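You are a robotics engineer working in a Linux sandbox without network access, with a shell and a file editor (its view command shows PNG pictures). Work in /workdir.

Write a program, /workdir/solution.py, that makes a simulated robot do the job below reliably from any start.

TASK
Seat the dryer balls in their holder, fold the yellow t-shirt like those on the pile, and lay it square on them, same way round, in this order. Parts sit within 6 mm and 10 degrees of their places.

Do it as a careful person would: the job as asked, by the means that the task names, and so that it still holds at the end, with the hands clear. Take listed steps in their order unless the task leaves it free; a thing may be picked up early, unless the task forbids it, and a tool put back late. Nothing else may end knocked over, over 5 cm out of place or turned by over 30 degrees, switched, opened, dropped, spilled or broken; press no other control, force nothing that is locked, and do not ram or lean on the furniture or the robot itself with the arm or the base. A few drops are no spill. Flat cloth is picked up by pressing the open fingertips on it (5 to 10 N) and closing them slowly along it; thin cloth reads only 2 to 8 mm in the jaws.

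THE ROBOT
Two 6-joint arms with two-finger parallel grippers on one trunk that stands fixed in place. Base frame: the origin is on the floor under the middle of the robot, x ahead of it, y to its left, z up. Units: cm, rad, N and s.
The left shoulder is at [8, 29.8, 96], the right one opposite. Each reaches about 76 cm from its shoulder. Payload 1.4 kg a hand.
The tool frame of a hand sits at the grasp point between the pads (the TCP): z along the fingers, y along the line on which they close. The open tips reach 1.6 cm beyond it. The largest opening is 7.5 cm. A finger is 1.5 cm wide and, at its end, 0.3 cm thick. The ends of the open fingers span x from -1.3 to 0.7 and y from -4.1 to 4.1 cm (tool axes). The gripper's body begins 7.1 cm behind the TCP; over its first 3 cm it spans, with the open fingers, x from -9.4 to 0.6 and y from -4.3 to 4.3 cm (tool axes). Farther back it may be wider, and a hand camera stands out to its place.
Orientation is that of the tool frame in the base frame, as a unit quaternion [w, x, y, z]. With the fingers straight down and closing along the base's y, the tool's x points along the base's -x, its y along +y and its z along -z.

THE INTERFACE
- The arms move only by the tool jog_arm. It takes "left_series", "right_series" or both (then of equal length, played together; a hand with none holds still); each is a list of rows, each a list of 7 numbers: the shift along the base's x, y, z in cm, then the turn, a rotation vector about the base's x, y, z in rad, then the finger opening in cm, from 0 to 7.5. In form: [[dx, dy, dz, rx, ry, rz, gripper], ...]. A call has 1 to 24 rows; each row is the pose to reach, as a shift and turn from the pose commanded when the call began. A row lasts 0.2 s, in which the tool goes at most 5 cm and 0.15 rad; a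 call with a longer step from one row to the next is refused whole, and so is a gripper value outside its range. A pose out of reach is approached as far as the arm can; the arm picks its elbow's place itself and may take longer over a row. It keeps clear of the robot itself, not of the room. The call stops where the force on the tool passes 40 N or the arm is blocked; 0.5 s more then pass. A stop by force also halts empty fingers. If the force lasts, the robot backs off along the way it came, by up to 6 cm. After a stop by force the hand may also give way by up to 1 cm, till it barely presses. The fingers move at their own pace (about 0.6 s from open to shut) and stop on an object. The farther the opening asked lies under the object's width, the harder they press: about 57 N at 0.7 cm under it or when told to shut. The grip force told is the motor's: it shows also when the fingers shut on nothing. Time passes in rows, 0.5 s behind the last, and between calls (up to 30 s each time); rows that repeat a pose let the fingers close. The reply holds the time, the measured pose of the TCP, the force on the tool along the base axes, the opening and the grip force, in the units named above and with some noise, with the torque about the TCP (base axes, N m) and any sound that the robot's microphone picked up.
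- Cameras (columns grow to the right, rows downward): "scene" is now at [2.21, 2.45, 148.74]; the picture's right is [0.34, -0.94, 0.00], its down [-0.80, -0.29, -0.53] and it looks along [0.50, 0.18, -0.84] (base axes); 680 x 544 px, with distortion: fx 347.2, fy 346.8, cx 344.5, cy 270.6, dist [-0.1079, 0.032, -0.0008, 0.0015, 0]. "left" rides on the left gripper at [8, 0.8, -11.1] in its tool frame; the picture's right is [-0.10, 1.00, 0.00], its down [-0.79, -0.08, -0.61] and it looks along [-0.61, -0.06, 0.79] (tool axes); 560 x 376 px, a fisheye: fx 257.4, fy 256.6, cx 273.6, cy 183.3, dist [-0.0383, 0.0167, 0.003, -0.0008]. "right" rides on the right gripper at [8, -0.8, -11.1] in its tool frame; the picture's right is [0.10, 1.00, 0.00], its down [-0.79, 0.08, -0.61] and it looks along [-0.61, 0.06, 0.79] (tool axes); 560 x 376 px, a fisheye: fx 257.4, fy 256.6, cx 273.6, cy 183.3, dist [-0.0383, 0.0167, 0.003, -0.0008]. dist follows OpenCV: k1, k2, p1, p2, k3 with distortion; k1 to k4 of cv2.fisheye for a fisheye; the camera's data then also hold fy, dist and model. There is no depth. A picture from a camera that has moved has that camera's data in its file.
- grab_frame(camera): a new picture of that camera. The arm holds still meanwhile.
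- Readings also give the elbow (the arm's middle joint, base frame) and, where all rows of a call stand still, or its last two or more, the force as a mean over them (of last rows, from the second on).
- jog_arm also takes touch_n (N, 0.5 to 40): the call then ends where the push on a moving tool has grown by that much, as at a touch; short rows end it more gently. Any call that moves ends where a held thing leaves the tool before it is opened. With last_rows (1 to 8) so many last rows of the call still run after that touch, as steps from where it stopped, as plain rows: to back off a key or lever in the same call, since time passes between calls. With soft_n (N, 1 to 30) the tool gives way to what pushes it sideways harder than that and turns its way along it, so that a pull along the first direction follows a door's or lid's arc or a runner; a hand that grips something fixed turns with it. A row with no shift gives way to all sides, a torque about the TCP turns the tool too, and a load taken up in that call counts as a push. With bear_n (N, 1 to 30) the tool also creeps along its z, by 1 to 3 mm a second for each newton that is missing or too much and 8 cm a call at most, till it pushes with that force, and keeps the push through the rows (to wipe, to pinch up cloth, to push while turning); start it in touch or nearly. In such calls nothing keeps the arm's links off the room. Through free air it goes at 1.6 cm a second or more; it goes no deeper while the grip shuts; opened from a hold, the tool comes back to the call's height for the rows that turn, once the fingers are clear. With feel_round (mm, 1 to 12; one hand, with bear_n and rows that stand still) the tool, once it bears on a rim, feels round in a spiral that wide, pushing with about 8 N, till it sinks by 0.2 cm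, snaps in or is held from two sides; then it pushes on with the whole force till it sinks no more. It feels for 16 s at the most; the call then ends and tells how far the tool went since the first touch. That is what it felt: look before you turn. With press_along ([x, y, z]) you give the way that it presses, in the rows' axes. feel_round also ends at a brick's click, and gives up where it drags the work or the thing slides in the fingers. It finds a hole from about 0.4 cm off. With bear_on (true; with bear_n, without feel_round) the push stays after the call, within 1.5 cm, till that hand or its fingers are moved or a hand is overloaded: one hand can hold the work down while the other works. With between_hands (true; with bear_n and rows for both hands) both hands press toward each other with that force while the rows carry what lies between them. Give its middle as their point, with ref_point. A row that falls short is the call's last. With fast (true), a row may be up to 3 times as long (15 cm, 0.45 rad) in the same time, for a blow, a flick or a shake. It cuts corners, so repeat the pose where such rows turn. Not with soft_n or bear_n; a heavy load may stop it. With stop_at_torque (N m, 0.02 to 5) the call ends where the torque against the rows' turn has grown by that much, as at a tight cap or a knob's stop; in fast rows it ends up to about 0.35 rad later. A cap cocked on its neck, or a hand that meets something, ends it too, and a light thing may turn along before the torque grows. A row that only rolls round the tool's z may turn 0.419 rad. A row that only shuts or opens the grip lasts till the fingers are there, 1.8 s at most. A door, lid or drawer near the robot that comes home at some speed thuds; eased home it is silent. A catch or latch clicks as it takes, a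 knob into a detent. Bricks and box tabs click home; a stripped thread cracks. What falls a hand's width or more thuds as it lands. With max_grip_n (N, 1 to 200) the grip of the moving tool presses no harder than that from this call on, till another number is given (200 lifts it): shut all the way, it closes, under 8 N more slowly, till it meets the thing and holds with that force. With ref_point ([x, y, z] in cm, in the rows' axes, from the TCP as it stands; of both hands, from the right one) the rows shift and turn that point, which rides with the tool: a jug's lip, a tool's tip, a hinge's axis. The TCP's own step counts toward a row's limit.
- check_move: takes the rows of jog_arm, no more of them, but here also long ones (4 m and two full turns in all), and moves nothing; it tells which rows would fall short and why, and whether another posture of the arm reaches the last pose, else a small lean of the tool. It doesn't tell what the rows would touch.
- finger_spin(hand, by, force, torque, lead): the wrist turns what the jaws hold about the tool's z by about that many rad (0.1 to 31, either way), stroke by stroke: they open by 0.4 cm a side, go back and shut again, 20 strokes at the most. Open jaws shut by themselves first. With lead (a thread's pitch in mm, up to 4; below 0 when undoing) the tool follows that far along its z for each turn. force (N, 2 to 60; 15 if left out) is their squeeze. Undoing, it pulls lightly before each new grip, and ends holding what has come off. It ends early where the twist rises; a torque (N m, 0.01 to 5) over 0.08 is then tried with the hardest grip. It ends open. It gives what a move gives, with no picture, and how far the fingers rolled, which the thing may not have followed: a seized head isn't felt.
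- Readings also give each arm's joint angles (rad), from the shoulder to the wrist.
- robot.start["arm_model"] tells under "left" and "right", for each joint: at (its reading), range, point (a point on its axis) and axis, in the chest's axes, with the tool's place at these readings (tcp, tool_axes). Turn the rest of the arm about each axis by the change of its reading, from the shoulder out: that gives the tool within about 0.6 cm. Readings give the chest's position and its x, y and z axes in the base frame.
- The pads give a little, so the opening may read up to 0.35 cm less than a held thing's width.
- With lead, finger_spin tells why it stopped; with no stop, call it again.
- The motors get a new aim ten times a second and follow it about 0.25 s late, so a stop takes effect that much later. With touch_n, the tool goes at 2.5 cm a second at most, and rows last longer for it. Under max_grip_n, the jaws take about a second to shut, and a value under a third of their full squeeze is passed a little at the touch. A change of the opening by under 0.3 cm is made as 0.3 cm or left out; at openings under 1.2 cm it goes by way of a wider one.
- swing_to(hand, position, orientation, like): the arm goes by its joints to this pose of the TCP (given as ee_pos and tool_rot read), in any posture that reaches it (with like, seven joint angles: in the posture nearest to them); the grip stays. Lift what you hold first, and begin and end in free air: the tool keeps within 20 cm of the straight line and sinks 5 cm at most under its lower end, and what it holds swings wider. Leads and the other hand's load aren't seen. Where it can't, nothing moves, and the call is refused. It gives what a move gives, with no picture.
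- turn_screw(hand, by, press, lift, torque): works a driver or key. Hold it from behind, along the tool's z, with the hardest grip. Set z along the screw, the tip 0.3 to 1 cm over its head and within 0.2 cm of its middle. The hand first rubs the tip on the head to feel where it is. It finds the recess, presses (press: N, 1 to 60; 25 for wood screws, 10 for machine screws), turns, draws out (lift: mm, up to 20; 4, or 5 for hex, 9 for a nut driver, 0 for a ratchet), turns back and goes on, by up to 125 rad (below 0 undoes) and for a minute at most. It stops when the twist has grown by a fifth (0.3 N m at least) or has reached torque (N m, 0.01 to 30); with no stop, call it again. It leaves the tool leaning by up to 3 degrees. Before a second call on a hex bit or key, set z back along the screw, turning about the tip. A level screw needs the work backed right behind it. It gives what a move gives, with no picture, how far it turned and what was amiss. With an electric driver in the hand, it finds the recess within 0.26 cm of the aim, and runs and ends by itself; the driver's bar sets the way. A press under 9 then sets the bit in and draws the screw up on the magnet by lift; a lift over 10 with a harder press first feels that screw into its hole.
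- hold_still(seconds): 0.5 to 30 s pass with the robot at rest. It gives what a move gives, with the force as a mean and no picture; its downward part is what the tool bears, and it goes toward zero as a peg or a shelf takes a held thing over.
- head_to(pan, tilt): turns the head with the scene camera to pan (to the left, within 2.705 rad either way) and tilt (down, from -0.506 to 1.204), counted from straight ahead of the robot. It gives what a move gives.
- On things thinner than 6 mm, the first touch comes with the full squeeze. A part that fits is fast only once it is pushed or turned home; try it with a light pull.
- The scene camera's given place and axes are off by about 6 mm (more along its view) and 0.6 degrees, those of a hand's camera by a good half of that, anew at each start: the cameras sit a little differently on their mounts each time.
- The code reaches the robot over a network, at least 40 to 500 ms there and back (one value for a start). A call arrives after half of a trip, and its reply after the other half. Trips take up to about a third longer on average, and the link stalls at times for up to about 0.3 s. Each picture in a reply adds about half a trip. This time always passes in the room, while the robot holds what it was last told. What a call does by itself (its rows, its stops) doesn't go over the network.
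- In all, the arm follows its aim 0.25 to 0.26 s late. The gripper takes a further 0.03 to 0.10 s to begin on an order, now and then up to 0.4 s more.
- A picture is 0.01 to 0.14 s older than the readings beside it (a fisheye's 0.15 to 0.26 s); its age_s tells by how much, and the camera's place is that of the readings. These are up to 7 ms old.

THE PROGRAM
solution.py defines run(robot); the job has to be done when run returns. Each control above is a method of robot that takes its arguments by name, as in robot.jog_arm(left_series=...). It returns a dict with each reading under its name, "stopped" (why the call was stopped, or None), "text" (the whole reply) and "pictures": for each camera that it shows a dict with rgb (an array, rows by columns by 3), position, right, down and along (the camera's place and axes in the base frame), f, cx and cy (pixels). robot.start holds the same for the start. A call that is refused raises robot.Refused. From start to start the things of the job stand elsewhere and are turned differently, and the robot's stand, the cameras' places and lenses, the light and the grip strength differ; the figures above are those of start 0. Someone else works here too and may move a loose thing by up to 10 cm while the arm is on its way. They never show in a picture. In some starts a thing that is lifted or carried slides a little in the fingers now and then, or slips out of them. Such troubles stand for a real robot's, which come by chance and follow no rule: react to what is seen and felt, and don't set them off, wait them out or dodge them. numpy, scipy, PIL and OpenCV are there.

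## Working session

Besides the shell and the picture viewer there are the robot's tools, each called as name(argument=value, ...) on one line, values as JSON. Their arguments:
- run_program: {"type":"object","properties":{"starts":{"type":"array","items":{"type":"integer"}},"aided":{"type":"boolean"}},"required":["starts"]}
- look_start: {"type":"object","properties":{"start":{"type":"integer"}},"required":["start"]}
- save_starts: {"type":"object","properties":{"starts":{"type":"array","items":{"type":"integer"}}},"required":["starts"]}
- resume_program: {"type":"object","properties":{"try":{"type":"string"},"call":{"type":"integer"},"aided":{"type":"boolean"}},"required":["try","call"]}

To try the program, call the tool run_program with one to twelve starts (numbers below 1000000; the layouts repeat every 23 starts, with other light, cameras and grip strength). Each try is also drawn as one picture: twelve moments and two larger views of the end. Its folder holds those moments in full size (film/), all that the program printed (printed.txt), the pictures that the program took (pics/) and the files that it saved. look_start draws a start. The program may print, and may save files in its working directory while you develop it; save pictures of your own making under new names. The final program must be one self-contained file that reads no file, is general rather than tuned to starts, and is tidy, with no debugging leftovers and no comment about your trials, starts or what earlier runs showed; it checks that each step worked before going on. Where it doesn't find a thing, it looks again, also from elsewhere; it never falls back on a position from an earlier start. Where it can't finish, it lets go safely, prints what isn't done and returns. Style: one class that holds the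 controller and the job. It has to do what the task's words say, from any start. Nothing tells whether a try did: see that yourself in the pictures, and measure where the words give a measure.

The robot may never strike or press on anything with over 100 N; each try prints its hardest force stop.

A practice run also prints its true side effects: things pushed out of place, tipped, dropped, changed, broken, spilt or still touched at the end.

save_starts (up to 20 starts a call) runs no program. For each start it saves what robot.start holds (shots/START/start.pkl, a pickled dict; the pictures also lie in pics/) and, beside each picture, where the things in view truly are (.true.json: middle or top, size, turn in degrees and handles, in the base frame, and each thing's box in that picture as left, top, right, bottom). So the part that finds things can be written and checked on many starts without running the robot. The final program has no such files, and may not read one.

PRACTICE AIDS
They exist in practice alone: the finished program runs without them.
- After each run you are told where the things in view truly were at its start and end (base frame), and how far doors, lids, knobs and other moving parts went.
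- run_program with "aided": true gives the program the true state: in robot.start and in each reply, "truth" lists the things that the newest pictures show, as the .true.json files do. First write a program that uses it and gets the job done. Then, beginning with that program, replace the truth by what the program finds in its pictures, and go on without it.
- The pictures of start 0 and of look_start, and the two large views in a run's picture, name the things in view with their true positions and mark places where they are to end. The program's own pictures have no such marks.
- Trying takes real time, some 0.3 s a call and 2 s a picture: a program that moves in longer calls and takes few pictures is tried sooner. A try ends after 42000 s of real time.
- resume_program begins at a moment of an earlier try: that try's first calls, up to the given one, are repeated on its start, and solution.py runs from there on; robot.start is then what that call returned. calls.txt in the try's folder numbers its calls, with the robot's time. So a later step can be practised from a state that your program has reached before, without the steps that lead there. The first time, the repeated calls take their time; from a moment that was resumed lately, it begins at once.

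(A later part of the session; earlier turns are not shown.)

```bash
cd /workdir && sed -n 1,420p src/d_job.py
```

```text
    # ------------------------------------------------------------------ the dryer balls

    def survey(self):
        """Finds the table, the holder and the pile."""
        self.park(*HANDS)
        self.look()
        self.edge = self.edge or self.search(self.find_table, 'the table')
        self.holder = self.search_beside('left', self.find_holder, 'the ball holder')
        self.pile = self.search_beside('right', self.find_pile, 'the pile')
        block = placed(grid(1, 0.125) * HOLDER_HALF, self.holder.centre, self.holder.yaw)
        stack = placed(grid(1, 0.25) * (9.5, 8.8), self.pile.centre, self.pile.yaw)
        self.obstacles = np.r_[level(block, SEATED_Z + BALL_RADIUS), level(stack, PILE_TOP)]
        note('SURVEY', self.now['t'], round(time.time() - self.t0), 'edge', self.edge, 'holder', self.holder.centre, self.holder.yaw, self.holder.score, 'pile', self.pile.centre, self.pile.yaw, self.pile.score)  #DBG

    def seat_balls(self):
        """Fills the holder's cups, looking at the table anew before each ball."""
        for _ in range(14):
            self.survey()
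            if not self.holder.empty:
                return
            if self.holds_ball('left') or self.fetch_ball():
                self.seat_ball(max(self.holder.empty, key=lambda k: distance('left', self.holder.cups[k])))
        raise RuntimeError('the balls do not stay in their holder')

    def fetch_ball(self):
        """Takes a loose ball in the left hand, or brings it nearer with the right one."""
        balls = self.search(self.find_loose_balls, 'a loose dryer ball')
        ball = min(balls, key=lambda b: distance('left', b))
        shirt = self.find_shirt(TABLE + 1)
        clutter = np.concatenate([self.obstacles[:, :2], *([] if shirt is None else [shirt.points[::20]]),
                                  *(b[:2] + grid(2, 2) for b in balls if b is not ball)])
        note('BALL', ball, 'of', len(balls), 'cups', self.holder.empty, self.ball_scores, self.ball_rest)  #DBG
        if distance('left', ball) < 56:
            return self.take_ball('left', ball, clutter)
        if self.take_ball('right', ball, clutter):
            spots = vec(self.edge + 22, 0) + grid(14, 2)
            room = norm(spots[:, None] - clutter).min(1)
            cost = np.maximum(distance('left', spots), distance('right', spots)) + 5 * np.maximum(0, 8 - room)
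            place = at(spots[cost.argmin()] + self.shift_of('right'), BALL_Z + 0.5)
            rot = self.grip_rot('right', place, azimuth('right', place))
            self.move({'right': self.travel('right', at(place, 86), rot)})
            self.set_ball_down('right', place, rot)
        return False

    @staticmethod
    def grip_rot(hand, place, yaw):
        rot = within_reach(hand, place - UP, orient(yaw))
        if rot is None:
            raise RuntimeError('a ball or its place is out of reach')
        return rot

    def holds_ball(self, hand):
        return self.aim[hand][2] == BALL_GRIP and self.opening(hand) > BALL_GRIP + 0.2

    def take_ball(self, hand, ball, clutter):
        """Grips the ball, with the fingers clear of the clutter round it, and lifts it."""
        def crowding(yaw):
            fingers = ball[:2] + np.outer([4.1, -4.1], perp(toward(yaw)))
            return 30 * max(0, 2.5 - norm(fingers[:, None] - clutter).min())

        facing = azimuth(hand, ball)
        yaw = min(facing + np.arange(-90, 91, 15), key=lambda y: crowding(y) + 0.2 * abs(y - facing))
        place = ball + at(self.shift_of(hand), 0)
        rot = self.grip_rot(hand, place, yaw)
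        self.move({hand: self.travel(hand, place + 11 * UP, rot, 7.5) + [self.pose(hand, place + 5 * UP, rot)]})
        seen = self.ball_in_view(self.look_from(hand), place)
        if seen is None:
            return False
        if norm(seen - place) < 3:
            self.learn_shift(hand, (seen - ball)[:2])
        tip = seen + rot.apply(BALL_TO_TIP)
        if not self.move({hand: [self.pose(hand, tip + 4 * UP, rot), self.pose(hand, tip, rot, None, 1.5)]}):
            return False
        note('  at ball', hand, self.tip(hand), 'want', tip, 'yaw', yaw - facing, 'tilt', tilt_of(rot), self.now[hand + '_contact_force'])  #DBG
        self.move({hand: [(tip, None, None)] + [(tip + 0.1 * k * UP, None, BALL_GRIP) for k in (1, 0, 1, 0)]
                   + [self.pose(hand, at(tip, 86), rot)]})
        note('  holding', self.opening(hand), self.now[hand + '_grip_force'])  #DBG
        return self.holds_ball(hand)

    def seat_ball(self, index):
        """Takes the ball over a cup, looks from the hand where the holder is, and sets the ball in."""
        cup = self.holder.cups[index] + self.shift_of('left')
        facing = azimuth('left', cup)
        askew = (self.holder.yaw - facing + 90) % 180 - 90
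        rot = self.grip_rot('left', at(cup, BALL_Z), facing + askew - np.clip(askew, -35, 35))
        self.move({'left': self.travel('left', at(cup, 86), rot) + [self.pose('left', at(cup, 81), rot)]})
        seen = self.holder_in_view(self.look_from('left')) if self.holds_ball('left') else None
        if seen is not None:
            self.set_ball_down('left', at(placed(CUPS[index], seen.centre, seen.yaw), SEATED_Z + 0.4), rot)

    def set_ball_down(self, hand, centre, rot):
        tip = centre + rot.apply(BALL_TO_TIP)
        self.move({hand: [self.pose(hand, tip + 3.5 * UP, rot), self.pose(hand, tip, rot, None, 1.2)]}, free=False)
        note('  down', self.tip(hand), 'want', tip, 'tilt', tilt_of(rot), self.now[hand + '_contact_force'], self.opening(hand))  #DBG
        self.move({hand: [(tip + 0.1 * k * UP, None, 6.5) for k in (1, 0, 1)]
                   + [self.pose(hand, at(tip, 86), rot, None, 3)]})

    # ------------------------------------------------------------------ spreading the shirt

    def choose_lane(self):
        """Where the shirt is to lie, collar toward the robot: the y of its middle, the x of its hem."""
        x, y = self.obstacles[:, :2].T

        def cost(place):
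            lane, hem = place
            gap = (abs(y - lane) - np.interp(hem - x, [-8, -2, 16.5, 20], [0, 17, 17, 23])).min()
            reach, overhang = np.hypot(hem - 7.5, 18 + abs(lane)), self.edge + SHIRT_LENGTH - hem
            return (4 * max(0, 1.0 - gap) + 0.3 * max(0, 5 - gap) + 0.04 * lane ** 2 + 0.6 * max(0, 63 - hem)
                    + np.interp(reach, (56, 63, 73), (0, 3, 45)) + np.interp(overhang, (0, 4, 14), (0, 1.5, 30)))

        self.lane, self.hem = min(itertools.product(np.arange(-20, 16.0), np.arange(58, 72.0)), key=cost)
        self.front = max(self.edge + 3.5, 28)
        note('LANE', self.lane, 'gap', (abs(y - self.lane) - np.interp(self.hem - x, [-8, -2, 16.5, 20], [0, 17, 17, 23])).min(), 'hem', self.hem, 'edge', self.edge, 'reach', np.hypot(self.hem - 7.5, 18 + abs(self.lane)))  #DBG

    def turn_heap(self):
        """Slides the heap into the lane, its sleeve to the left and its collar to the right."""
        goal = vec(self.front + 12, self.lane)
        for height in (2.1, 1.8, 1.6):
            centre = self.shirt.points.mean(0)
            turn = (235 - heading(self.heap_ends()[1] - centre) + 90) % 360 - 90
            note('HEAP', centre, 'turn', turn, 'goal', goal)  #DBG
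            if abs(turn) < 25 and norm(centre - goal) < 7:
                return
            hand = min(HANDS, key=lambda h: max(distance(h, centre), distance(h, goal)))
            ends = [at(point + self.shift_of(hand), TABLE + height) for point in (centre, goal)]
            turn = np.clip(1.15 * turn, -190, 190)
            yaw = (azimuth(hand, ends[0]) + azimuth(hand, ends[1]) - turn) / 2
            tilt = max(tilt_of(self.grip_rot(hand, end, y)) for end, y in zip(ends, (yaw, yaw + turn)))
            path = []
            for slid, turned in ((0, 0), (0.3, 0.1), (0.55, 0.35), (0.8, 0.65), (1, 1)):
                tip = ends[0] + slid * (ends[1] - ends[0])
                path.append(self.pose(hand, tip, leaning(tilt, azimuth(hand, tip)) * orient(yaw + turned * turn)))
            self.move({hand: self.travel(hand, ends[0] + 9 * UP, path[0][1], 7.5) + [(*path[0], 2.5)]})
            self.move({hand: path[1:] + [self.pose(hand, ends[1] + 9 * UP, path[-1][1])]})
            self.park(hand)
            self.look_at_shirt(TABLE + 1)

    def lay_out(self, spots, across, profile, yaws, away, width=3.5):
        """Lifts the shirt by two spots and lays it down along a profile of (x, z); tells if it held.

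        across gives each hand's distance to the left of the lane, away its move ahead and apart at the end.
        """
        routes = {hand: [at(spot, TABLE), at(spot, TABLE + 10)] + [vec(x, self.lane + y, z) for x, z in profile]
                  for hand, spot, y in zip(HANDS, spots, across)}
        note('LAY', spots, across)  #DBG
        poses = self.grasp(routes, dict(zip(HANDS, yaws)), width=width, span=60)
        if poses is None:
            return False
        if self.draw(poses, 0, None, 4.6):
            self.release(HANDS, (away[0], 0), away[1])
            return True
        self.draw({hand: [path[0], (path[0][0] - 8.5 * UP, path[0][1])] for hand, path in poses.items()}, 0, None, 3)
        self.release(HANDS)
        return False

    def shake_out_heap(self):
        """Lifts the heap by its sleeve and collar, so that it falls open."""
        self.look_at_shirt(TABLE + 1)
        self.turn_heap()
        sleeve, collar = self.heap_ends()
        spots = [self.inside(sleeve, 1.2), collar + 2 * unit(self.shirt.points.mean(0) - collar)]
        near = self.front
        far = min(near + 34, 67)
        profile = [(far - 7, 112), (far, 106), (0.44 * near + 0.56 * far, 86), (near, TABLE + 1.2)]
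        aside = np.clip(5 - self.room([(near + x, self.lane - 21) for x in (8, 16, 24)]).min(), 0, 4)
        return self.lay_out(spots, (aside + 9.5, aside - 9.5), profile, (30, 120), (-2, 2), width=4)

    def hang_by_sleeves(self, first):
        """Lifts the shirt by both sleeves and lays it down with the hem away from the robot."""
        outline = self.shirt.outline
        if first:
            beside = outline[norm(outline - self.outermost(outline, vec(-1.2, -1))) < 24]
            ends = [self.outermost(outline, vec(-1.2, 1)), self.outermost(beside, vec(0.3, -1))]
        else:
            ends = [self.outermost(outline, vec(-0.3, side)) for side in (1, -1)]
        spots = [self.inside(end, 1.0) for end in ends]
        across = (19.5 - np.maximum(0, norm(np.subtract(spots, ends)) - 2)) * (1, -1)
        near = self.front
        far = min(near + 29, 67)
        profile = [(far - 7, 107), (far, 102), (near + 16, 85), (near, TABLE + 1.0)]
        return self.lay_out(spots, across, profile, (-45, 45), (0, 2.5))

    def hang_by_hem(self):
        """Lifts the shirt by the corners of its hem and draws it out flat, away from the robot."""
        frame = self.shirt_frame()
        outline = self.shirt.outline[self.in_frame(frame, self.shirt.outline)[:, 0] < 9]
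        spots = [self.inside(self.outermost(outline, toward(frame.yaw + 180 + 45 * side), 0.2), 1.3)
                 for side in (1, -1)]
        near = max(self.hem - 44, 20)
        profile = [(near + 2, 114), (near, 104 if near < self.edge - 2 else 110),
                   (self.hem - 30, 96), (self.hem - 14, 83.5), (self.hem - 1, TABLE + 0.6)]
        half = min(norm(spots[0] - spots[1]) / 2 + 0.2, SHIRT_WIDTH / 2 - 0.8)
        return self.lay_out(spots, (half, -half), profile, (-75, 75), (1, 1), width=3.3)

    def side_edge(self, frame, hand, low, high):
        """How far the shirt reaches toward the hand's side between two distances from the hem."""
        a, b = self.in_frame(frame, self.shirt.points).T
        return (-SIDE[hand] * b[(a > low) & (a < high)]).max(initial=0)

    def stroke_sleeve(self, frame, side, extent):
        """Holds the shirt down with one hand while the other skims a curled sleeve outward."""
        mirror, across = vec(1, -SIDE[side]), OTHER[side]
        stroke = placed([(26.5, b) for b in np.arange(np.clip(2 * extent - 27, 6, 9), 22.5)] * mirror,
                        frame.origin, frame.yaw)
        stroke = stroke[np.cumsum(self.room(stroke) < 3.5) == 0]
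        note('STROKE', side, 'extent', extent, 'len', len(stroke))  #DBG
        if len(stroke) < 10:
            return
        anchor = at(placed((26.5, -6) * mirror, frame.origin, frame.yaw), TABLE)
        tips, rots = self.plan({side: level(stroke[[0, -1]], TABLE), across: [anchor] * 2},
                               {hand: frame.yaw - 180 - 75 * SIDE[hand] for hand in HANDS}, None, 30)
        targets = rots and self.touch_down(HANDS, tips, rots, 4.5)
        if targets:
            note('  touched', [(self.tip(h), self.now[h + '_contact_force']) for h in tips])  #DBG
            start, held = self.tip(side), self.tip(across)
            start[2] += np.interp(distance(side, start), (28, 40), (0.3, 0.1))  # a bent arm is stiffer
            end = start + at(stroke[-1] - stroke[0], 0)
            pressed = at(targets[across], held[2] - 1.6 * np.interp(distance(across, held), *PRESS_DEPTH))
            self.move({side: [(start + UP, None, None, 0.7), (start, None, None, 0.5),
                              self.clear_pose(side, end, rots[side][2], 2)],
                       across: [(pressed, None, None)] * 3}, free=False)
            note('  stroked', [(self.tip(h), self.now[h + '_contact_force']) for h in tips])  #DBG
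            self.move({side: [self.clear_pose(side, end + rise * UP, rots[side][2], 2.5) for rise in (3, 5, 7)],
                       across: [(pressed, None, None), (held + 1.5 * UP, None, None, 1.5), (held + 7 * UP, None, None)]})
        self.park(*HANDS)
        self.look_at_shirt()

    def lies_flat(self):
        """The shirt's axes if it lies spread and straight, else None."""
        frame = self.body_frame(HANDS) if self.shirt.area > 0.85 * SHIRT_AREA else None
        return frame if frame and frame.misfit < 0.43 and abs(frame.yaw - 180) < 15 else None

    def open_sleeves(self, frame):
        """Strokes out the sleeves that lie curled; tells if the shirt still lies flat."""
        for side in HANDS:
            extent = self.side_edge(frame, side, 24, 30)
            if extent < 18.9:
                self.stroke_sleeve(frame, side, extent)
                frame = self.lies_flat()
                if frame is None:
                    return False
        return True

    def spread_shirt(self):
        """Brings the shirt from its heap to lying flat in the lane."""
        last = None
        for _ in range(12):
            self.look_at_shirt()
            frame = self.lies_flat()
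            if frame and self.open_sleeves(frame):
                return
            if self.shirt.area < 0.4 * SHIRT_AREA:
                last = 'heap' if self.shake_out_heap() else None
            elif frame or last == 'sleeves':
                last = 'hem' if self.hang_by_hem() else 'sleeves'
            else:
                last = 'sleeves' if self.hang_by_sleeves(first=last == 'heap') else last
        raise RuntimeError('the t-shirt does not come to lie flat')

    # ------------------------------------------------------------------ folding the shirt

    def fold_spots(self, frame, side):
        """Where that side's hand pinches the hem's corner, and the other one the sleeve."""
        spots = self.shirt.xy[self.shirt.depth > 1.4]
        a, b = (self.in_frame(frame, spots) * (1, -SIDE[side])).T
        hindrance = 3 * np.maximum(0, 3.5 - self.room(spots)) + 3 * np.maximum(0, self.edge + 2.5 - spots[:, 0])
        corner = 0.7 * a - b + 1.5 * np.maximum(0, distance(side, spots) - 63)
        sleeve = 0.4 * abs(a - 28.5) - b + 3 * np.maximum(0, distance(OTHER[side], spots) - 63.5)
        return {side: spots[(corner + hindrance).argmin()], OTHER[side]: spots[(sleeve + hindrance).argmin()]}

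    def fold_routes(self, frame, side, spots, lines):
        """Each hand's way over the fold line. The sleeve's has three more points, to where it waits."""
        mirror, routes = vec(1, -SIDE[side]), {}
        for hand, spot in spots.items():
            a, b = self.in_frame(frame, spot) * mirror
            if hand == side:
                end = min(2 * lines[hand] + 3.2 - b, b - 6)
                route = arc(b, end, 4, (35, 80, 130)) + [(end, 1.8)]
            else:
                end = min(2 * lines[hand] + 7 - b, lines[hand] - 4, b - 6)
                wait = np.clip(b - 8.5, end + 2, 12.5)
                route = arc(b, wait, 5.2, (45, 105)) + [(wait, 2.8)]
                route += [(min(y, wait - 0.5), z) for y, z in arc(b, end, 6.2, (80, 110, 140))] + [(end, 2.6)]
            routes[hand] = [at(placed((a, y) * mirror, frame.origin, frame.yaw), TABLE + z) for y, z in [(b, 0)] + route]
            note('SIDE', side, hand, a, b, end, 'r', distance(hand, spot))  #DBG
        return routes

    def draw_fold_in(self, frame, side, poses, lines):
        """Watches a side's fold, and draws each hand on until the fold lies on that hand's line.

        A pinch drags the whole shirt a little; its other edge shows by how much.
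        """
        inward, stations = at(placed((0, SIDE[side]), 0, frame.yaw), 0), np.arange(6, 33, 2)
        for limit in (4, 2.5):
            a, b = self.yellow_in(frame)
            dragged = frame.other_edge - (SIDE[side] * b[abs(a - 4) < 3]).max(initial=0)
            edges = vec(*((-SIDE[side] * b[abs(a - station) < 1]).max(initial=0) for station in stations))
            edges -= dragged if abs(dragged) < 3.5 else 1
            seen = edges > max(np.percentile(edges, 75) - 2.5, 4)
            note('  fold edge', edges, 'dragged', dragged, [self.tip(h) for h in poses])  #DBG
            if seen.sum() < 6:
                return
            fold = np.polyfit(stations[seen], edges[seen], 1)
            more = {hand: np.clip(2 * (np.polyval(fold, 4 if hand == side else 28) - line), 0, limit)
                    for hand, line in lines.items() if hand in poses}
            note('  more', more, lines)  #DBG
            if max(more.values()) < 0.8:
                return
            poses = {hand: [(path[-1][0] + more[hand] * inward, path[-1][1])] for hand, path in poses.items()}
            if not self.draw(poses, 0, None, 1.5):
                return

    def fold_side(self, frame, side, lines):
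        """Folds one side in to the hands' lines. The sleeve is first turned out of the other arm's way."""
        across, inward = OTHER[side], placed((0, SIDE[side]), 0, frame.yaw)
        spots = {hand: spot for hand, spot in self.fold_spots(frame, side).items() if hand in lines}
        routes = self.fold_routes(frame, side, spots, lines)
        together = {hand: route[-5:] for hand, route in routes.items()}
        tips, rots = self.plan(together, {hand: azimuth(hand, route[0]) for hand, route in together.items()}, None, 30)
        if rots is None:
            return
        poses = {}
        if across in lines:
            lifted = self.grasp({across: routes[across][:4]}, {across: azimuth(across, spots[across])}, width=3.2)
            if lifted is None:
                return
            sleeve = list(zip(tips[across][1:-1] - tips[across][1] + lifted[across][-1][0], rots[across][1:-1]))
            self.draw({across: lifted[across][:-1] + sleeve[:1]}, 0, None, 3)
            poses[across] = sleeve[1:]
        if side in lines and self.holds_cloth(poses):
            poses.update(self.take_hold({side: spots[side]}, tips, rots, 3.2) or {})
        if self.holds_cloth(lines) and self.draw(poses, 0, None, 2.5):
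            self.draw_fold_in(frame, side, poses, lines)
        if poses:
            self.release(poses, 2.5 * inward, brush=True)

    def bring_near(self, frame, hand, spot, gap):
        """Slides the shirt toward a hand that cannot reach a spot on it, up to that gap from other things."""
        way = vec(0, SIDE[hand])
        far, *holds = placed([spot, (28, 4), (5, -1)] * vec(1, -SIDE[hand]), frame.origin, frame.yaw)
        leading, gone = self.shirt.outline[(self.shirt.outline - frame.origin) @ way > 0], 0
        while distance(hand, far + gone * way) > 61 and self.room(leading + gone * way).min() > gap:
            gone += 0.5
        if gone > 1 and distance(hand, far) > 63.5:
            spots = dict(zip((hand, OTHER[hand]), holds))
            self.slide(spots, {h: azimuth(h, hold) for h, hold in spots.items()}, gone * way)
            self.look_at_shirt()

    def fold_sides(self):
        """Folds both sides in, so that a straight strip is left. The second makes up for the first's error."""
        order = HANDS if self.lane < 0 else HANDS[::-1]
        for k, (side, farthest, gap) in enumerate(zip(order, ((3.5, 12.3), (28.5, -20.5)), (1, 2.5))):
            self.bring_near(self.body_frame(order[k:]), order[0], farthest, gap)
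            frame = self.body_frame(order[k:])
            parts, lines = {side: (1, 7), OTHER[side]: (24, 32)}, {side: HEM_LINE, OTHER[side]: SLEEVE_LINE}
            frame.other_edge = self.side_edge(frame, OTHER[side], *parts[side])
            for hand in HANDS if k else ():
                lines[hand] += np.clip(0.7 * (lines[hand] - self.side_edge(frame, OTHER[side], *parts[hand])), -1.2, 1.2)
            for _ in range(3):
                self.fold_side(frame, side, lines)
                self.look_at_shirt()
                note('  edges', vec(*(self.side_edge(frame, side, k - 1, k + 1) for k in range(2, 33, 2))), vec(*(self.side_edge(frame, OTHER[side], k - 1, k + 1) for k in (2, 9, 18, 28))))  #DBG
                dragged = frame.other_edge - self.side_edge(frame, OTHER[side], *parts[side])
                excess = {hand: self.side_edge(frame, side, *parts[hand]) - dragged - line for hand, line in lines.items()}
                note('  excess', excess)  #DBG
                lines = {hand: line for hand, line in lines.items() if excess[hand] > 2}
                if not lines:
                    break
            if max(excess.values()) > 4:
                raise RuntimeError('a side of the t-shirt does not fold in')

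    def shoulder_spots(self, frame):
        """Where to pinch the strip on either side of its collar: far enough apart for both hands."""
        left, right = (self.side_edge(frame, hand, frame.length - 7, frame.length - 4) for hand in HANDS)
        half, spots = np.clip((left + right) / 2 - 1.7, 5.0, 7.0), {}
        for hand in HANDS:
            line = placed([(a, (right - left) / 2 - SIDE[hand] * half) for a in frame.length - np.arange(0, 4, 0.1)],
                          frame.origin, frame.yaw)
            depths = self.depth_in_shirt(line)
            spots[hand] = line[np.argmax(depths >= min(0.1, depths.max()))] - 2.4 * toward(frame.yaw)
        return spots

    def fold_in_half(self, frame):
        """Lifts the strip by its shoulders, draws it nearer, and lays them over on the hem."""
        nearest = frame.origin[0] - max(frame.length, SHIRT_LENGTH) + 2.8
        short = max(self.edge + 3.6, 26.5) - nearest
        if short > 0:
            spots = {hand: placed((14, -5.8 * SIDE[hand]), frame.origin, frame.yaw) for hand in HANDS}
            yaws = {hand: frame.yaw - 180 - 55 * SIDE[hand] for hand in HANDS}
            return self.slide(spots, yaws, -min(short + 1.5, 12) * toward(frame.yaw))
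        pull = max(0, min(frame.origin[0] - 57, nearest - 24, frame.origin[0] - self.edge - 23))
        routes, spots = {}, self.shoulder_spots(frame)
        for hand, spot in spots.items():
            start, b = self.in_frame(frame, spot)
            end = pull + frame.length - start
            route = [(start + min(pull, 1.5) - 0.5, 4), (start + pull - 2.2, 7)]
            route += arc(start + pull, end, 10, (60, 90, 120, 150)) + [(end, 2.6)]
            taut = b - SIDE[hand] * np.linspace(0.6, 1.3, len(route))
            routes[hand] = [at(spot, TABLE)] + [at(placed((a, y), frame.origin, frame.yaw), TABLE + z)
                                                for (a, z), y in zip(route, taut)]
            note('HALF', hand, frame.length, 'pull', pull, start, b)  #DBG
        poses = self.grasp(routes, {hand: frame.yaw - 180 - 75 * SIDE[hand] for hand in HANDS}, None, 4.2, 15)
        if poses is None:
            return None
        if self.draw(poses, 0, 2, 3.5):
            a, b = self.yellow_in(frame)
            hem = self.hem_line(a, b)
            corners = np.percentile(b[a < hem + 4], (1, 99))
            note('  hem', hem - pull, corners)  #DBG
            middle = self.in_frame(frame, (spots['left'] + spots['right']) / 2)[1]
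            offset = np.clip((hem - pull, corners.mean() - middle - 0.2), -3, 3)
            self.draw(poses, 2, None, 3.5, placed(offset, 0, frame.yaw))
        return self.release(HANDS, (4, 0), 1, brush=True)

    def fold_shirt(self):
        self.choose_lane()
        self.spread_shirt()
        self.fold_sides()
        for _ in range(4):
```

```bash
cd /workdir && sed -n 420,562p src/d_job.py; sed -n 48,90p src/b_move.py; cat dev/mockall.sh
```

```text
        for _ in range(4):
            self.fold_in_half(self.axis_frame())
            self.look_at_shirt(TABLE + 0.8)
            self.packet_frame(0)  #DBG
            if np.ptp(self.shirt.points[:, 0]) < 28:
                return
        raise RuntimeError('the t-shirt does not fold in half')

    # ------------------------------------------------------------------ the pile

    def corner_of_fold(self, packet, side, centre):
        """A spot in a corner of the fold, its place with the shirt's middle at centre, and the way to that."""
        spot = self.inside(placed(vec(-packet.length, SIDE[side] * packet.width) / 2, packet.origin, packet.yaw), 1.1)
        goal = placed(self.in_frame(packet, spot), centre, self.pile.yaw)
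        return spot, goal, unit(centre - goal)

    @staticmethod
    def landing(goal, back):
        """The last points of a corner's way down onto the pile."""
        return [at(goal + k * back, PILE_TOP + z) for k, z in ((4.5, 7.5), (1.5, 3), (0, 1.5))]

    def look_at_stack(self):
        """The folded shirt on the pile, with how far it lies off and askew."""
        self.look_at_shirt(PILE_TOP + 1.2)
        packet = self.packet_frame(self.pile.yaw)
        packet.off, packet.askew = packet.origin - self.pile.centre, packet.yaw - self.pile.yaw
        note('WATCH', placed(packet.off, 0, -self.pile.yaw), packet.askew, packet.length, packet.width)  #DBG
        return packet

    def drag_onto_pile(self, packet):
        """Lifts the folded shirt by the right corner of its fold and draws it onto the pile.

        It aims a little short of the place, since pulling can only bring the shirt nearer to a corner.
        """
        pile = self.pile
        spot, goal, back = self.corner_of_fold(packet, 'right', placed((2.5, 0.1), pile.centre, pile.yaw))
        first, turn = heading(spot - packet.origin), wrap(pile.yaw - packet.yaw)
        points, headings, gone = towing_path(
            spot, first, goal + 6.3 * back, first + turn,
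            lambda p: (distance('right', p) < 68.5) & (p[:, 0] < self.edge + TABLE_DEPTH - 7))
        points[:, 0] = np.minimum(points[:, 0], self.edge + TABLE_DEPTH - 5)
        heights = np.minimum(np.interp(gone, (0, 6, 14), (4.5, 9, 15)), np.interp(gone[-1] - gone, (22, 32), (14.5, 13)))
        route = [at(spot, TABLE), *level(points, TABLE + heights), *self.landing(goal, back)]
        turns = [about_z(angle - first) for angle in (first, *headings)] + [about_z(turn)] * 3
        note('DRAG', spot, goal, 'turn', turn, 'lift', 14.5)  #DBG
        poses = self.grasp({'right': route}, {'right': wrap(first + 90)}, turns, width=4, roll=6)
        if poses is None:
            return False
        held = self.draw(poses, 0, None, 2.5) and self.square_on_pile(poses, back)
        self.release(['right'], -1.5 * back, brush=True)
        return held

    @staticmethod
    def correction(packet, side, back):
        """How far to draw a corner out along its diagonal, and to swing it round the shirt.

        A swing turns and shifts the shirt at once; it weighs the two, unless the other corner can undo the shift.
        """
        shifted = min(SIDE[side] * packet.off @ perp(back), 0.5)
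        return np.clip(packet.off @ back, -1, 6), np.clip(0.175 * packet.askew - 0.65 * SIDE[side] * shifted, -3, 3)

    def square_on_pile(self, poses, back):
        """Looks how the held shirt lies on the pile, and lifts, draws and lays its corner till it is square."""
        moved = np.zeros(2)
        for _ in range(3):
            pull, swing = self.correction(self.look_at_stack(), 'right', back)
            if pull < 0.9 and abs(swing) < 0.75:
                break
            moved += swing * perp(back) - (pull - 0.4) * back
            if not self.draw(poses, -3, None, 2, moved):
                return False
        return True

    def gain_of_pull(self, packet, side):
        """How much nearer to their places the shirt's corners would come by a pull at that one."""
        back = toward(self.pile.yaw - 45 * SIDE[side])
        pull, swing = self.correction(packet, side, back)
        off, askew = packet.off - max(pull, 0) * back + 0.45 * swing * perp(back), packet.askew - 3.8 * swing
        return np.hypot(norm(packet.off), 0.22 * packet.askew) - np.hypot(norm(off), 0.22 * askew)

    def pull_into_place(self, packet, side):
        """Pulls the shirt on the pile by one corner of its fold."""
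        spot, _, back = self.corner_of_fold(packet, side, self.pile.centre)
        pull, swing = self.correction(packet, side, back)
        goal, facing = spot + swing * perp(back) - pull * back, azimuth('right', spot)
        note('PULL', side, spot, goal)  #DBG
        poses = self.grasp({'right': [at(spot, PILE_TOP), *self.landing(goal, back)]},
                           {'right': facing + (heading(back) - facing) % 180 - 90}, None, 3.3, 45)
        if poses is not None:
            self.draw(poses, 0, None, 2)
            self.release(['right'], -1.5 * back, brush=True)

    def stack_shirt(self):
        """Draws the folded shirt onto the pile, and pulls at its corners till it lies square."""
        self.seat_balls()  # finds the pile anew, and makes sure that the balls are still in place
        for yaw in (0, self.pile.yaw / 2, self.pile.yaw / 2):
            self.look_at_shirt(TABLE + 1.2)
            packet = self.packet_frame(yaw)
            if norm(packet.origin - self.pile.centre) < 15 or self.drag_onto_pile(packet):
                break
        packet = self.look_at_stack()
        for _ in range(3):
            side = max(HANDS, key=lambda corner: self.gain_of_pull(packet, corner))
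            if self.gain_of_pull(packet, side) < 0.9 or norm(packet.off) > 18:
                break
            self.pull_into_place(packet, side)
            packet = self.look_at_stack()
        note('RESULT', placed(packet.off, 0, -self.pile.yaw), packet.askew, packet.length, packet.width)  #DBG
        if norm(packet.off) > 2.5 or abs(packet.askew) > 10 or max(packet.length, packet.width) > 23:
            raise RuntimeError('the t-shirt does not lie square on the pile')

    # ------------------------------------------------------------------ the whole job

    def let_go(self):
        """Sets down what the hands still hold and takes them away."""
        for hand in HANDS:
            if self.holds_ball(hand):
                place = vec(self.edge + 8, 15 * SIDE[hand], BALL_Z + 0.5)
                rot = orient(azimuth(hand, place))
                self.move({hand: self.travel(hand, at(place, 86), rot)})
                self.set_ball_down(hand, place, rot)
        self.move({hand: [(None, None, 6.5)] * 3 for hand in HANDS})
        self.park(*HANDS)

    def run(self):
        steps = [('seat the dryer balls', self.seat_balls), ('fold the t-shirt', self.fold_shirt),
                 ('lay it on the pile', self.stack_shirt)]
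        self.now = self.robot.head_to(pan=0.0, tilt=HEAD_TILT)
        steps = trial(self, steps)  #DBG
        for done, (_, step) in enumerate(steps):
            try:
                step()
            except (RuntimeError, ValueError, IndexError, self.robot.Refused) as trouble:
                self.let_go()
                print(f'Not done: {", ".join(name for name, _ in steps[done:])}; {trouble}.')
                note('FAILED', trouble)  #DBG
                return
        print('Done.')


def trial(job, steps): return steps  #DBG
def run(robot):
    LaundryJob(robot).run()
            legs, count = {}, 1
            for hand, (tip, rot, grip, *pace) in zip(paths, stage):
                start = poses[hand][-1]
                way = np.zeros(3) if tip is None else tip - self.sag[hand] - start[0]
                turn = np.zeros(3) if rot is None else (rot * start[1].inv()).as_rotvec()
                legs[hand] = start, way, turn, start[2] if grip is None else grip
                count = max(count, int(np.ceil(max(norm(way) / min(speed, *pace, 4.7), norm(turn) / 0.14))))
            for hand, (start, way, turn, grip) in legs.items():
                poses[hand] += [(start[0] + way * k, Rot.from_rotvec(turn * k) * start[1], grip)
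                                for k in np.arange(1, count + 1) / count]
        return {hand: path[1:] for hand, path in poses.items()}

    def move(self, paths, speed=4.7, free=True):
        """Takes the hands through their way points (tip, rot, opening[, speed]); None keeps a value.

        free tells that the hands end in the air. Returns False if they ran into something or lost the cloth.
        """
        poses = self.steps(paths, speed)
        while any(poses.values()):
            part = {hand: path[:24] for hand, path in poses.items()}
            self.now = self.robot.jog_arm(**self.series(part))
            done, stopped = len(part[next(iter(part))]), self.now['stopped']
            if stopped:
                done = 1 + np.argmin(sum(norm([pose[0] for pose in path] - self.tip(hand))
                                         for hand, path in part.items()))
            self.aim.update({hand: path[done - 1] for hand, path in part.items()})
            poses = {hand: path[done:] for hand, path in poses.items()}
            if stopped or any('reach' in key for key in self.now):
                note('  STOPPED', self.now['t'], stopped, [(k, v) for k, v in self.now.items() if 'reach' in k], [self.tip(h) for h in paths])  #DBG
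                for hand in paths:
                    self.aim[hand] = (self.tip(hand) - self.sag[hand], self.rot(hand), self.aim[hand][2])
                if stopped and ('left the' not in stopped or min(map(self.opening, paths)) < 0.1):
                    return False
                poses = self.steps({hand: [(tip + self.sag[hand], rot, grip) for tip, rot, grip in path]
                                    for hand, path in poses.items()}, 4.7)
        for hand in paths if free else ():
            tip, rot, grip = self.aim[hand]
            self.sag[hand] = self.tip(hand) - tip
            if (self.rot(hand) * rot.inv()).magnitude() > 0.1:
                note('  ROT OFF', hand, (self.rot(hand) * rot.inv()).magnitude())  #DBG
                self.aim[hand] = (tip, self.rot(hand), grip)
        return True

cd /workdir; python3 build.py; (python3 dev/mock2.py 0 1 2 3 4 5 6 7 8 9 10 11 > /tmp/m1 2>&1 &  python3 dev/mock2.py 12 13 14 15 16 17 18 19 20 21 22 > /tmp/m2 2>&1; wait); cat /tmp/m1 /tmp/m2 | sed 's/np.float64//g; s/array//g; s/  */ /g' | cut -c1-150 | grep -v -E '^Done|cpu' | tr '\n' ';' | sed 's/==/\n/g'
```

```bash
cd /workdir && cat src/c_see.py; cat build.py
```

```text
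    # ------------------------------------------------------------------ seeing

    def look(self):
        """A new picture from the scene camera."""
        reply = self.robot.grab_frame(camera='scene')
        self.scene = develop(reply['pictures']['scene'])
        self.things = reply.get('truth') or []  #DBG
        if time.time() - self.t0 > 8400: raise RuntimeError('time')  #DBG

    def look_from(self, hand):
        """A new picture from a hand's camera, with the gripper and the lens's rim blanked out."""
        picture = self.robot.grab_frame(camera=hand)['pictures'][hand]
        rot, half = self.rot(hand), self.opening(hand) / 2
        tcp = self.tip(hand) - rot.apply(TIP)
        hidden = cv2.dilate((picture['rgb'].max(2) < 8).astype(np.uint8), np.ones((9, 9)))
        hidden[250:] = 1
        for side in (1, -1):
            finger = [(x, side * (half + y), 2.0) for x in (-1, 0.6) for y in (-0.45, 0.7)]
            finger += [(x, side * (half + y), -5) for x in (-3, 0.8) for y in (-0.4, 3.4)]
            corners = project(picture, tcp + rot.apply(finger)).astype(np.int32)
            cv2.fillConvexPoly(hidden, cv2.convexHull(corners), 1)
        return develop(picture, hidden > 0)

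    def search(self, finder, what):
        """What finder makes of the scene; where it finds nothing, the head turns and looks again."""
        found = finder()
        for pan in (0.0, -0.45, 0.45):
            if found is not None:
                break
            self.park(*HANDS)
            self.now = self.robot.head_to(pan=pan, tilt=HEAD_TILT)
            self.look()
            found = finder()
            self.now = self.robot.head_to(pan=0.0, tilt=HEAD_TILT)
        if found is None:
            raise RuntimeError(f'I cannot find {what}')
        return found

    def search_beside(self, hand, finder, what):
        """Searches for a thing that the hand may hide. It moves aside only then: a wall may be near."""
        found = finder()
        if hand not in self.wide and (found is None or SIDE[hand] * found.centre[1] > 38):
            self.wide.add(hand)
            self.park(hand)
            self.look()
            found = None
        return found or self.search(finder, what)

    def find_table(self):
        """The x of the table's front edge."""
        colour, xy = from_above(self.scene, 'colour', (12, -25), (55, 25), TABLE, 0.2)
        light = np.median(np.nan_to_num(colour[..., 2], nan=-2), axis=1)
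        rise = (light[6:] - light[:-6]) * (light[6:] > -0.3)
        return xy[rise.argmax() + 3, 0, 0] if rise.max() > 0.3 else None

    def patches(self, layer, z, gap):
        """The patches of one colour on the table, each as its points, the largest first."""
        values, xy = from_above(self.scene, layer, (self.edge - 1, -95),
                                (self.edge + TABLE_DEPTH, 85), z, 0.25)
        mask = ndimage.binary_opening(values > 0.5)
        labels, count = ndimage.label(ndimage.binary_dilation(mask, iterations=gap))
        return sorted((xy[mask & (labels == k + 1)] for k in range(count)), key=len, reverse=True)

    @staticmethod
    def fit_pose(score, centre, yaw, span, turn):
        """The centre and yaw near the given ones that score best, found from coarse to fine."""
        for half, step, swing in ((span, 0.4, turn), (0.4, 0.1, turn / 5)):
            centres = centre + grid(half, step)
            yaws = yaw + np.linspace(-swing, swing, 9)
            scores = np.array([score(centres, y) for y in yaws])
            i, j = np.unravel_index(scores.argmax(), scores.shape)
            centre, yaw = centres[j], yaws[i]
        return SimpleNamespace(centre=centre, yaw=yaw, score=scores.max())

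    @staticmethod
    def contrast(picture, layer, centres, yaw, points, normals, z, width=0.3):
        """For each centre, how much more of the layer lies inside each edge point than outside."""
        sides = []
        for offset in (-width, width):
            xy = centres[:, None] + placed(points + offset * normals, 0, yaw)
            sides.append(sample(picture, layer, level(xy, z)))
        return sides[0] - sides[1]

    def fit_holder(self, picture, centre, yaw, span, turn):
        """The holder's pose, by its outline and the rims of its empty cups."""
        long, wide = HOLDER_HALF
        edge = [((a, s * wide), (0, s)) for s in (1, -1) for a in np.linspace(-9.3, 9.3, 14)]
        edge += [((s * long, b), (s, 0)) for s in (1, -1) for b in np.linspace(-3, 3, 8)]
        points, normals = np.array(edge, float).transpose(1, 0, 2)
        sight = picture['position'][:2] - placed(points, centre, yaw)
        z = np.where((placed(normals, 0, yaw) * sight).sum(1) > 0, TABLE, HOLDER_TOP)
        spokes = np.array([toward(a) for a in range(0, 360, 24)] * 3)
        rims = spokes * CUP_RADIUS + np.repeat(CUPS, 15, axis=0)

        def score(centres, angle):
            outline = self.contrast(picture, 'wood', centres, angle, points, normals, z)
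            cups = self.contrast(picture, 'colour', centres, angle, rims, spokes, HOLDER_TOP)
            shade = np.clip(-cups[..., 2], -0.1, 0.4) * (abs(cups[..., 0]) < 0.12)
            return (np.nansum(outline, 1) + np.nansum(shade, 1)) / len(points)

        return self.fit_pose(score, centre, yaw, span, turn)

    def find_holder(self):
        fits = []
        for points in self.patches('wood', HOLDER_TOP, 5):
            if 40 < len(points) / 16 < 260:
                axis = np.linalg.eigh(np.cov(points.T))[1][:, 1]
                fits.append(self.fit_holder(self.scene, points.mean(0), heading(axis), 3.2, 10))
        best = max(fits, key=lambda fit: fit.score, default=None)
        if best is None or best.score < 0.3:
            return None
        best.cups = placed(CUPS, best.centre, best.yaw)
        wood = sample(self.scene, 'wood', level(best.cups[:, None] + grid(1, 0.5), SEATED_Z))
        best.empty = [k for k in range(len(CUPS)) if wood[k].mean() > 0.5]
        return best

    def holder_in_view(self, picture):
        """The holder as the left hand's camera sees it, or None if it is not where it stood."""
        centre = self.holder.centre + self.shift_of('left')
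        best = max((self.fit_holder(picture, start, self.holder.yaw, 3.2, 8)
                    for start in placed(CUPS, centre, self.holder.yaw)),
                   key=lambda fit: fit.score - 0.03 * norm(fit.centre - centre))
        note('  holder seen', best.centre - centre, best.yaw - self.holder.yaw, best.score)  #DBG
        return best if best.score > 0.2 and norm(best.centre - centre) < 3.2 else None

    def find_pile(self):
        """The pose of the pile's top shirt; its yaw points to the collar."""
        patches = self.patches('red', PILE_TOP - 1.1, 3)
        if not patches or len(patches[0]) / 16 < 200:
            return None
        points, directions = along_line(FOLDED_OUTLINE + [(a, -b) for a, b in FOLDED_OUTLINE[-2::-1]])
        normals = directions[:, ::-1] * (1, -1)
        spokes = np.array([toward(a) for a in range(120, 241, 15)])

        def score(centres, angle):
            outline = self.contrast(self.scene, 'red', centres, angle, points, normals, PILE_TOP - 1.1, 0.4)
            neck = self.contrast(self.scene, 'colour', centres, angle, vec(8, 0) + 4.2 * spokes, spokes,
                                 PILE_TOP - 1.1, 0.7)
            shade = np.clip(-neck[..., 0] - neck[..., 2], -0.12, 0.12)
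            return np.nansum(outline, 1) / len(points) + 1.5 * np.nansum(shade, 1) / len(spokes)

        best = max((self.fit_pose(score, patches[0].mean(0), yaw, 1.6, 15) for yaw in range(0, 360, 30)),
                   key=lambda fit: fit.score)
        best.yaw = wrap(best.yaw)
        return best if best.score > 0.5 else None

    @staticmethod
    def roundness(picture, centres, band=0.14, full=0.3):
        """For each centre, how well a grey ball there explains the picture (0 to 1)."""
        sight = unit(centres - picture['position'])
        first = unit(np.cross(sight, [0, 1, 0]))
        angles = np.linspace(0, 2 * np.pi, 20, endpoint=False)[:, None]
        ring = first[:, None] * np.cos(angles) + np.cross(sight, first)[:, None] * np.sin(angles)
        core, inner, outer = (sample(picture, 'colour', centres[:, None] + ring * k * BALL_RADIUS)
                              for k in (0.55, 1 - band, 1 + band))
        step = np.minimum(norm(outer - inner) / full, 1) - 0.3 * np.minimum(norm(inner - core) / 0.6, 1)
        grey = (norm(inner[..., :2]) < 0.17) & (core[..., 2] > -1.6) & (inner[..., 2] < 0)
        return np.where(np.isnan(step), 0.25, step * grey).mean(1)

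    def find_loose_balls(self):
        """The middles of the balls that lie on the table, at most one for each empty cup."""
        colour, xy = from_above(self.scene, 'colour', (self.edge, -85),
                                (self.edge + TABLE_DEPTH, 85), BALL_Z, 0.4)
        shade = colour[..., 2]
        spots = xy[(norm(colour[..., :2]) < 0.15) & (shade < -0.15) & (shade > -1.2)]
        spots = spots[norm(spots[:, None] - self.holder.cups).min(1) > 3]
        scores = self.roundness(self.scene, level(spots, BALL_Z))
        balls = []
        self.ball_scores = []  #DBG
        while len(balls) < len(self.holder.empty) and scores.max(initial=0) > (0.76 if balls else 0.55):
            near = level(spots[scores.argmax()] + grid(0.4, 0.1), BALL_Z)
            fine = self.roundness(self.scene, near)
            weight = np.maximum(fine - fine.max() + 0.05, 0)
            balls.append(weight @ near / weight.sum())
            self.ball_scores.append(round(float(scores.max()), 2))  #DBG
            scores[norm(spots - balls[-1][:2]) < 4] = 0
        self.ball_rest = scores.max(initial=0)  #DBG
        return balls or None

    def ball_in_view(self, picture, place):
        """The middle of a ball near the place, by its direction and apparent size; or None."""
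        spots = place + level(grid(3.6, 0.3), 0)
        scores = self.roundness(picture, spots)
        if scores.max() < 0.5:
            note('  no ball', scores.max())  #DBG
            return None
        rays = spots[scores.argmax()] + level(grid(0.6, 0.1), 0) - picture['position']
        centres = (picture['position'] + rays * np.linspace(0.9, 1.1, 17)[:, None, None]).reshape(-1, 3)
        best = centres[self.roundness(picture, centres, 0.04, 0.6).argmax()]
        note('  ball seen', spots[scores.argmax()] - place, scores.max(), 'fine', best - place)  #DBG
        return best

    def find_shirt(self, z=TABLE + 0.4):
        """The yellow shirt as it appears on the level z: points, outline, area and depth map."""
        step, low = 0.2, vec(self.edge - 8, -90)
        values, xy = from_above(self.scene, 'yellow', low, (self.edge + TABLE_DEPTH + 4, 60), z, step)
        mask = cv2.morphologyEx((values > 0.5).astype(np.uint8), cv2.MORPH_OPEN, np.ones((3, 3)))
        contours = cv2.findContours(mask, cv2.RETR_EXTERNAL, cv2.CHAIN_APPROX_NONE)[0]
        contour = max(contours, key=cv2.contourArea, default=None)
        if contour is None or cv2.contourArea(contour) * step ** 2 < 100:
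            return None
        mask = cv2.drawContours(mask * 0, [contour], -1, 1, -1) > 0
        depth = (ndimage.distance_transform_edt(mask) - ndimage.distance_transform_edt(~mask)) * step
        return SimpleNamespace(points=xy[mask], outline=low + contour[:, 0, ::-1] * step, z=z, low=low,
                               step=step, xy=xy, depth=depth, area=mask.sum() * step ** 2)

    def look_at_shirt(self, z=TABLE + 0.4):
        self.look()
        self.shirt = self.search(lambda: self.find_shirt(z), 'the yellow t-shirt')
        note('LOOK', self.now['t'], round(time.time() - self.t0), 'area', round(self.shirt.area), [{k: v for k, v in t.items() if k not in ('box', 'name')} for t in self.things if 'yellow' in t['name'] or ('red' in t['name'] and z > PILE_TOP)])  #DBG

    def depth_in_shirt(self, points):
        """How far inside the shirt's outline the points lie (below zero: outside)."""
        cells = np.moveaxis((points - self.shirt.low) / self.shirt.step, -1, 0)
        return ndimage.map_coordinates(self.shirt.depth, cells, order=1, mode='nearest')

    def seen_shift(self, hand):
        """How far from its place in the scene picture a touching hand's camera sees the shirt's edge."""
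        picture, tip, guess = self.look_from(hand), self.tip(hand), self.shift_of(hand)
        yellow, xy = from_above(picture, 'yellow', tip[:2] - 6.5, tip[:2] + 6.5, tip[2], 0.1)
        colour = sample(picture, 'colour', level(xy, tip[2]))
        lit = (colour[..., 2] > -1.3) | (colour[..., 0] > colour[..., 1] + 0.4)
        cloth = ndimage.binary_opening(yellow > 0.5)
        bare = ndimage.binary_opening((yellow < 0.5) & lit, iterations=2)
        edge = xy[cloth & ndimage.binary_dilation(bare, iterations=2) & (norm(xy - tip[:2]) < 6.5)]
        if len(edge) < 40:
            note('  shift', hand, 'no edge')  #DBG
            return None
        offsets = grid(3, 0.1)
        misfit = abs(self.depth_in_shirt(edge[::len(edge) // 60 + 1] - guess - offsets[:, None]) - 0.2)
        cost = np.minimum(misfit, 0.8).mean(1) + 0.025 * (offsets ** 2).sum(1)
        note('  shift', hand, guess, '+', offsets[cost.argmin()], 'n', len(edge), 'cost', cost.min())  #DBG
        return guess + offsets[cost.argmin()] if cost.min() < 0.45 else None

    def inside(self, point, depth):
        """The nearest point that lies that deep inside the shirt's outline, and clear of other things."""
        deep = self.shirt.xy[self.shirt.depth > min(depth, self.shirt.depth.max() / 2)]
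        hindrance = np.maximum(0, 3.5 - self.room(deep)) + np.maximum(0, self.edge + 1.5 - deep[:, 0])
        return deep[(norm(deep - point) + 5 * hindrance * (self.shirt.z < PILE_TOP)).argmin()]

    @staticmethod
    def outermost(points, direction, band=0.4):
        """The middle of those points that reach farthest in the direction."""
        extent = points @ unit(direction)
        return points[extent > extent.max() - band].mean(0)

    def heap_ends(self):
        """The heap's two protruding ends: a pointed one (sleeve) and a blunt one (collar)."""
        centre = self.shirt.points.mean(0)
        rays = self.shirt.outline - centre
        angles = np.round(heading(rays.T)).astype(int) % 360
        radius = np.zeros(360)
        np.maximum.at(radius, angles, norm(rays))
        radius = ndimage.maximum_filter1d(radius, 3, mode='wrap')
        pointed, blunt = (ndimage.gaussian_filter1d(radius, s, mode='wrap') for s in (3, 7))
        blunt -= 0.5 * ndimage.gaussian_filter1d(radius, 25, mode='wrap')
        collar, gap = max(itertools.product(range(360), range(110, 150)),
                          key=lambda c: blunt[c[0]] + pointed[c[0] - c[1]])
        return [centre + toward(a) * radius[a] for a in (collar - gap, collar)]

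    def axis_frame(self):
        """Axes of a shirt that lies straight: a runs from the middle of the hem to that of the collar."""
        frame = SimpleNamespace(origin=self.shirt.points.mean(0), yaw=180.0)
        for _ in range(2):
            outline = self.in_frame(frame, self.shirt.outline)
            sides = [(outline[side * outline[:, 1] > 2], side) for side in (1, -1)]
            hem = np.mean([self.outermost(half, vec(-1, 0.7 * side), 0.3) for half, side in sides], 0)
            neck = np.mean([self.outermost(half, vec(1, 0.2 * side), 0.3) for half, side in sides], 0)
            frame.origin, frame.yaw = placed(hem, frame.origin, frame.yaw), frame.yaw + heading(neck - hem)
        a, b = self.in_frame(frame, self.shirt.points).T
        frame.origin = placed((self.hem_line(a, b), 0), frame.origin, frame.yaw)
        frame.length = a.max() - 0.2 - self.hem_line(a, b)
        note('  axis', frame.origin, frame.yaw, 'L', frame.length, [(a, round(float(self.side_edge(frame, 'left', a - 1, a + 1)), 1), round(float(self.side_edge(frame, 'right', a - 1, a + 1)), 1)) for a in (2, 8, 14, 20, 26, 31)])  #DBG
        return frame

    @staticmethod
    def hem_line(a, b):
        """Where the middle of the hem lies among points of the shirt."""
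        middle = a[abs(b) < 4]
        return np.percentile(middle, 0.5) - 0.15 if len(middle) else 0.0

    def shirt_frame(self, yaw=180.0):
        """Axes of the shirt: a runs from the middle of the hem to the collar, b across it."""
        points, best = self.shirt.points, None
        for angle in yaw + np.arange(-30, 31.0):
            a, b = points @ toward(angle), points @ perp(toward(angle))
            hem = np.percentile(a, 0.5) - 0.15
            body = b[a < hem + 16]
            low, high = np.percentile(body, [0.7, 99.3]) + vec(-0.15, 0.15)
            fill = len(body) * self.shirt.step ** 2 / (16 * (high - low))
            if best is None or fill > best.fill:
                best = SimpleNamespace(origin=placed((hem, (low + high) / 2), 0, angle), yaw=angle,
                                       width=high - low, length=a.max() - 0.2 - hem, fill=fill)
        note('  frame', best.origin, best.yaw, 'W', best.width, 'L', best.length, 'fill', best.fill)  #DBG
        return best

    @staticmethod
    def in_frame(frame, points):
        return placed(points - frame.origin, 0, -frame.yaw)

    def yellow_in(self, frame):
        """Looks, and returns a and b of all that is yellow, though an arm may cut the shirt in parts."""
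        self.look()
        yellow, xy = from_above(self.scene, 'yellow', frame.origin - (45, 32), frame.origin + (10, 32),
                                TABLE + 0.6, 0.2)
        return self.in_frame(frame, xy[ndimage.binary_opening(yellow > 0.5)]).T

    def body_frame(self, sides):
        """Axes of the spread shirt, fitted to its outline on these sides; misfit tells how well."""
        half = np.concatenate([along_line(line)[0] for line in BODY_OUTLINE]) - (18, 0)
        points = np.concatenate([half * (1, -SIDE[side]) for side in sides])
        guess = self.axis_frame()
        middle = placed((18, 0), guess.origin, guess.yaw)
        points = points[placed(points, middle, guess.yaw)[:, 0] > self.edge + 0.5]

        def fitted(long, wide):
            def score(centres, yaw):
                depths = self.depth_in_shirt(centres[:, None] + placed(points * (long, wide), 0, yaw))
                return -np.minimum(abs(depths), 1.5).mean(1)

            fit = self.fit_pose(score, middle, guess.yaw, 4, 10)
            return SimpleNamespace(origin=placed((-18 * long, 0), fit.centre, fit.yaw), yaw=fit.yaw,
                                   misfit=-fit.score)

        scales = itertools.product((0.985, 1.01, 1.035), (1.0, 1.03, 1.06) if len(sides) == 2 else (1.02,))
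        frame = min(itertools.starmap(fitted, scales), key=lambda fit: fit.misfit)
        note('  body', frame.origin, frame.yaw, 'misfit', frame.misfit)  #DBG
        return frame

    def packet_frame(self, yaw):
        """The rectangle round the folded shirt, its yaw within 45 degrees of the given one."""
        rays = (self.shirt.points - self.shirt.points.mean(0)) @ (1, 1j)
        yaw += (np.degrees(np.angle((rays ** 4).sum())) / 4 - yaw) % 90 - 45  # its corners set this phase
        local = placed(self.shirt.points, 0, -yaw)
        length, width = np.ptp(local, axis=0)
        centre = placed(np.percentile(local, (1.5, 98.5), axis=0).mean(0), 0, yaw)
        note('  packet', centre, yaw, 'L', length, 'W', width, 'fill', self.shirt.area / length / width)  #DBG
        return SimpleNamespace(origin=centre, yaw=yaw, length=length, width=width)
"""build.py [final|trial.py]"""
import sys
s=''.join(open(f'/workdir/src/{n}.py').read() for n in ('a_head','b_move','c_see','d_job')).replace('\n\nclass Laundry','\n\n\nclass Laundry').replace('\n\n\n\nclass','\n\n\nclass')
if sys.argv[1:]==['final']: s=''.join(l for l in s.splitlines(True) if not l.rstrip().endswith('#DBG'))
elif sys.argv[1:]: s+='\n'+open(sys.argv[1]).read()
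open('/workdir/solution.py','w').write(s)
```

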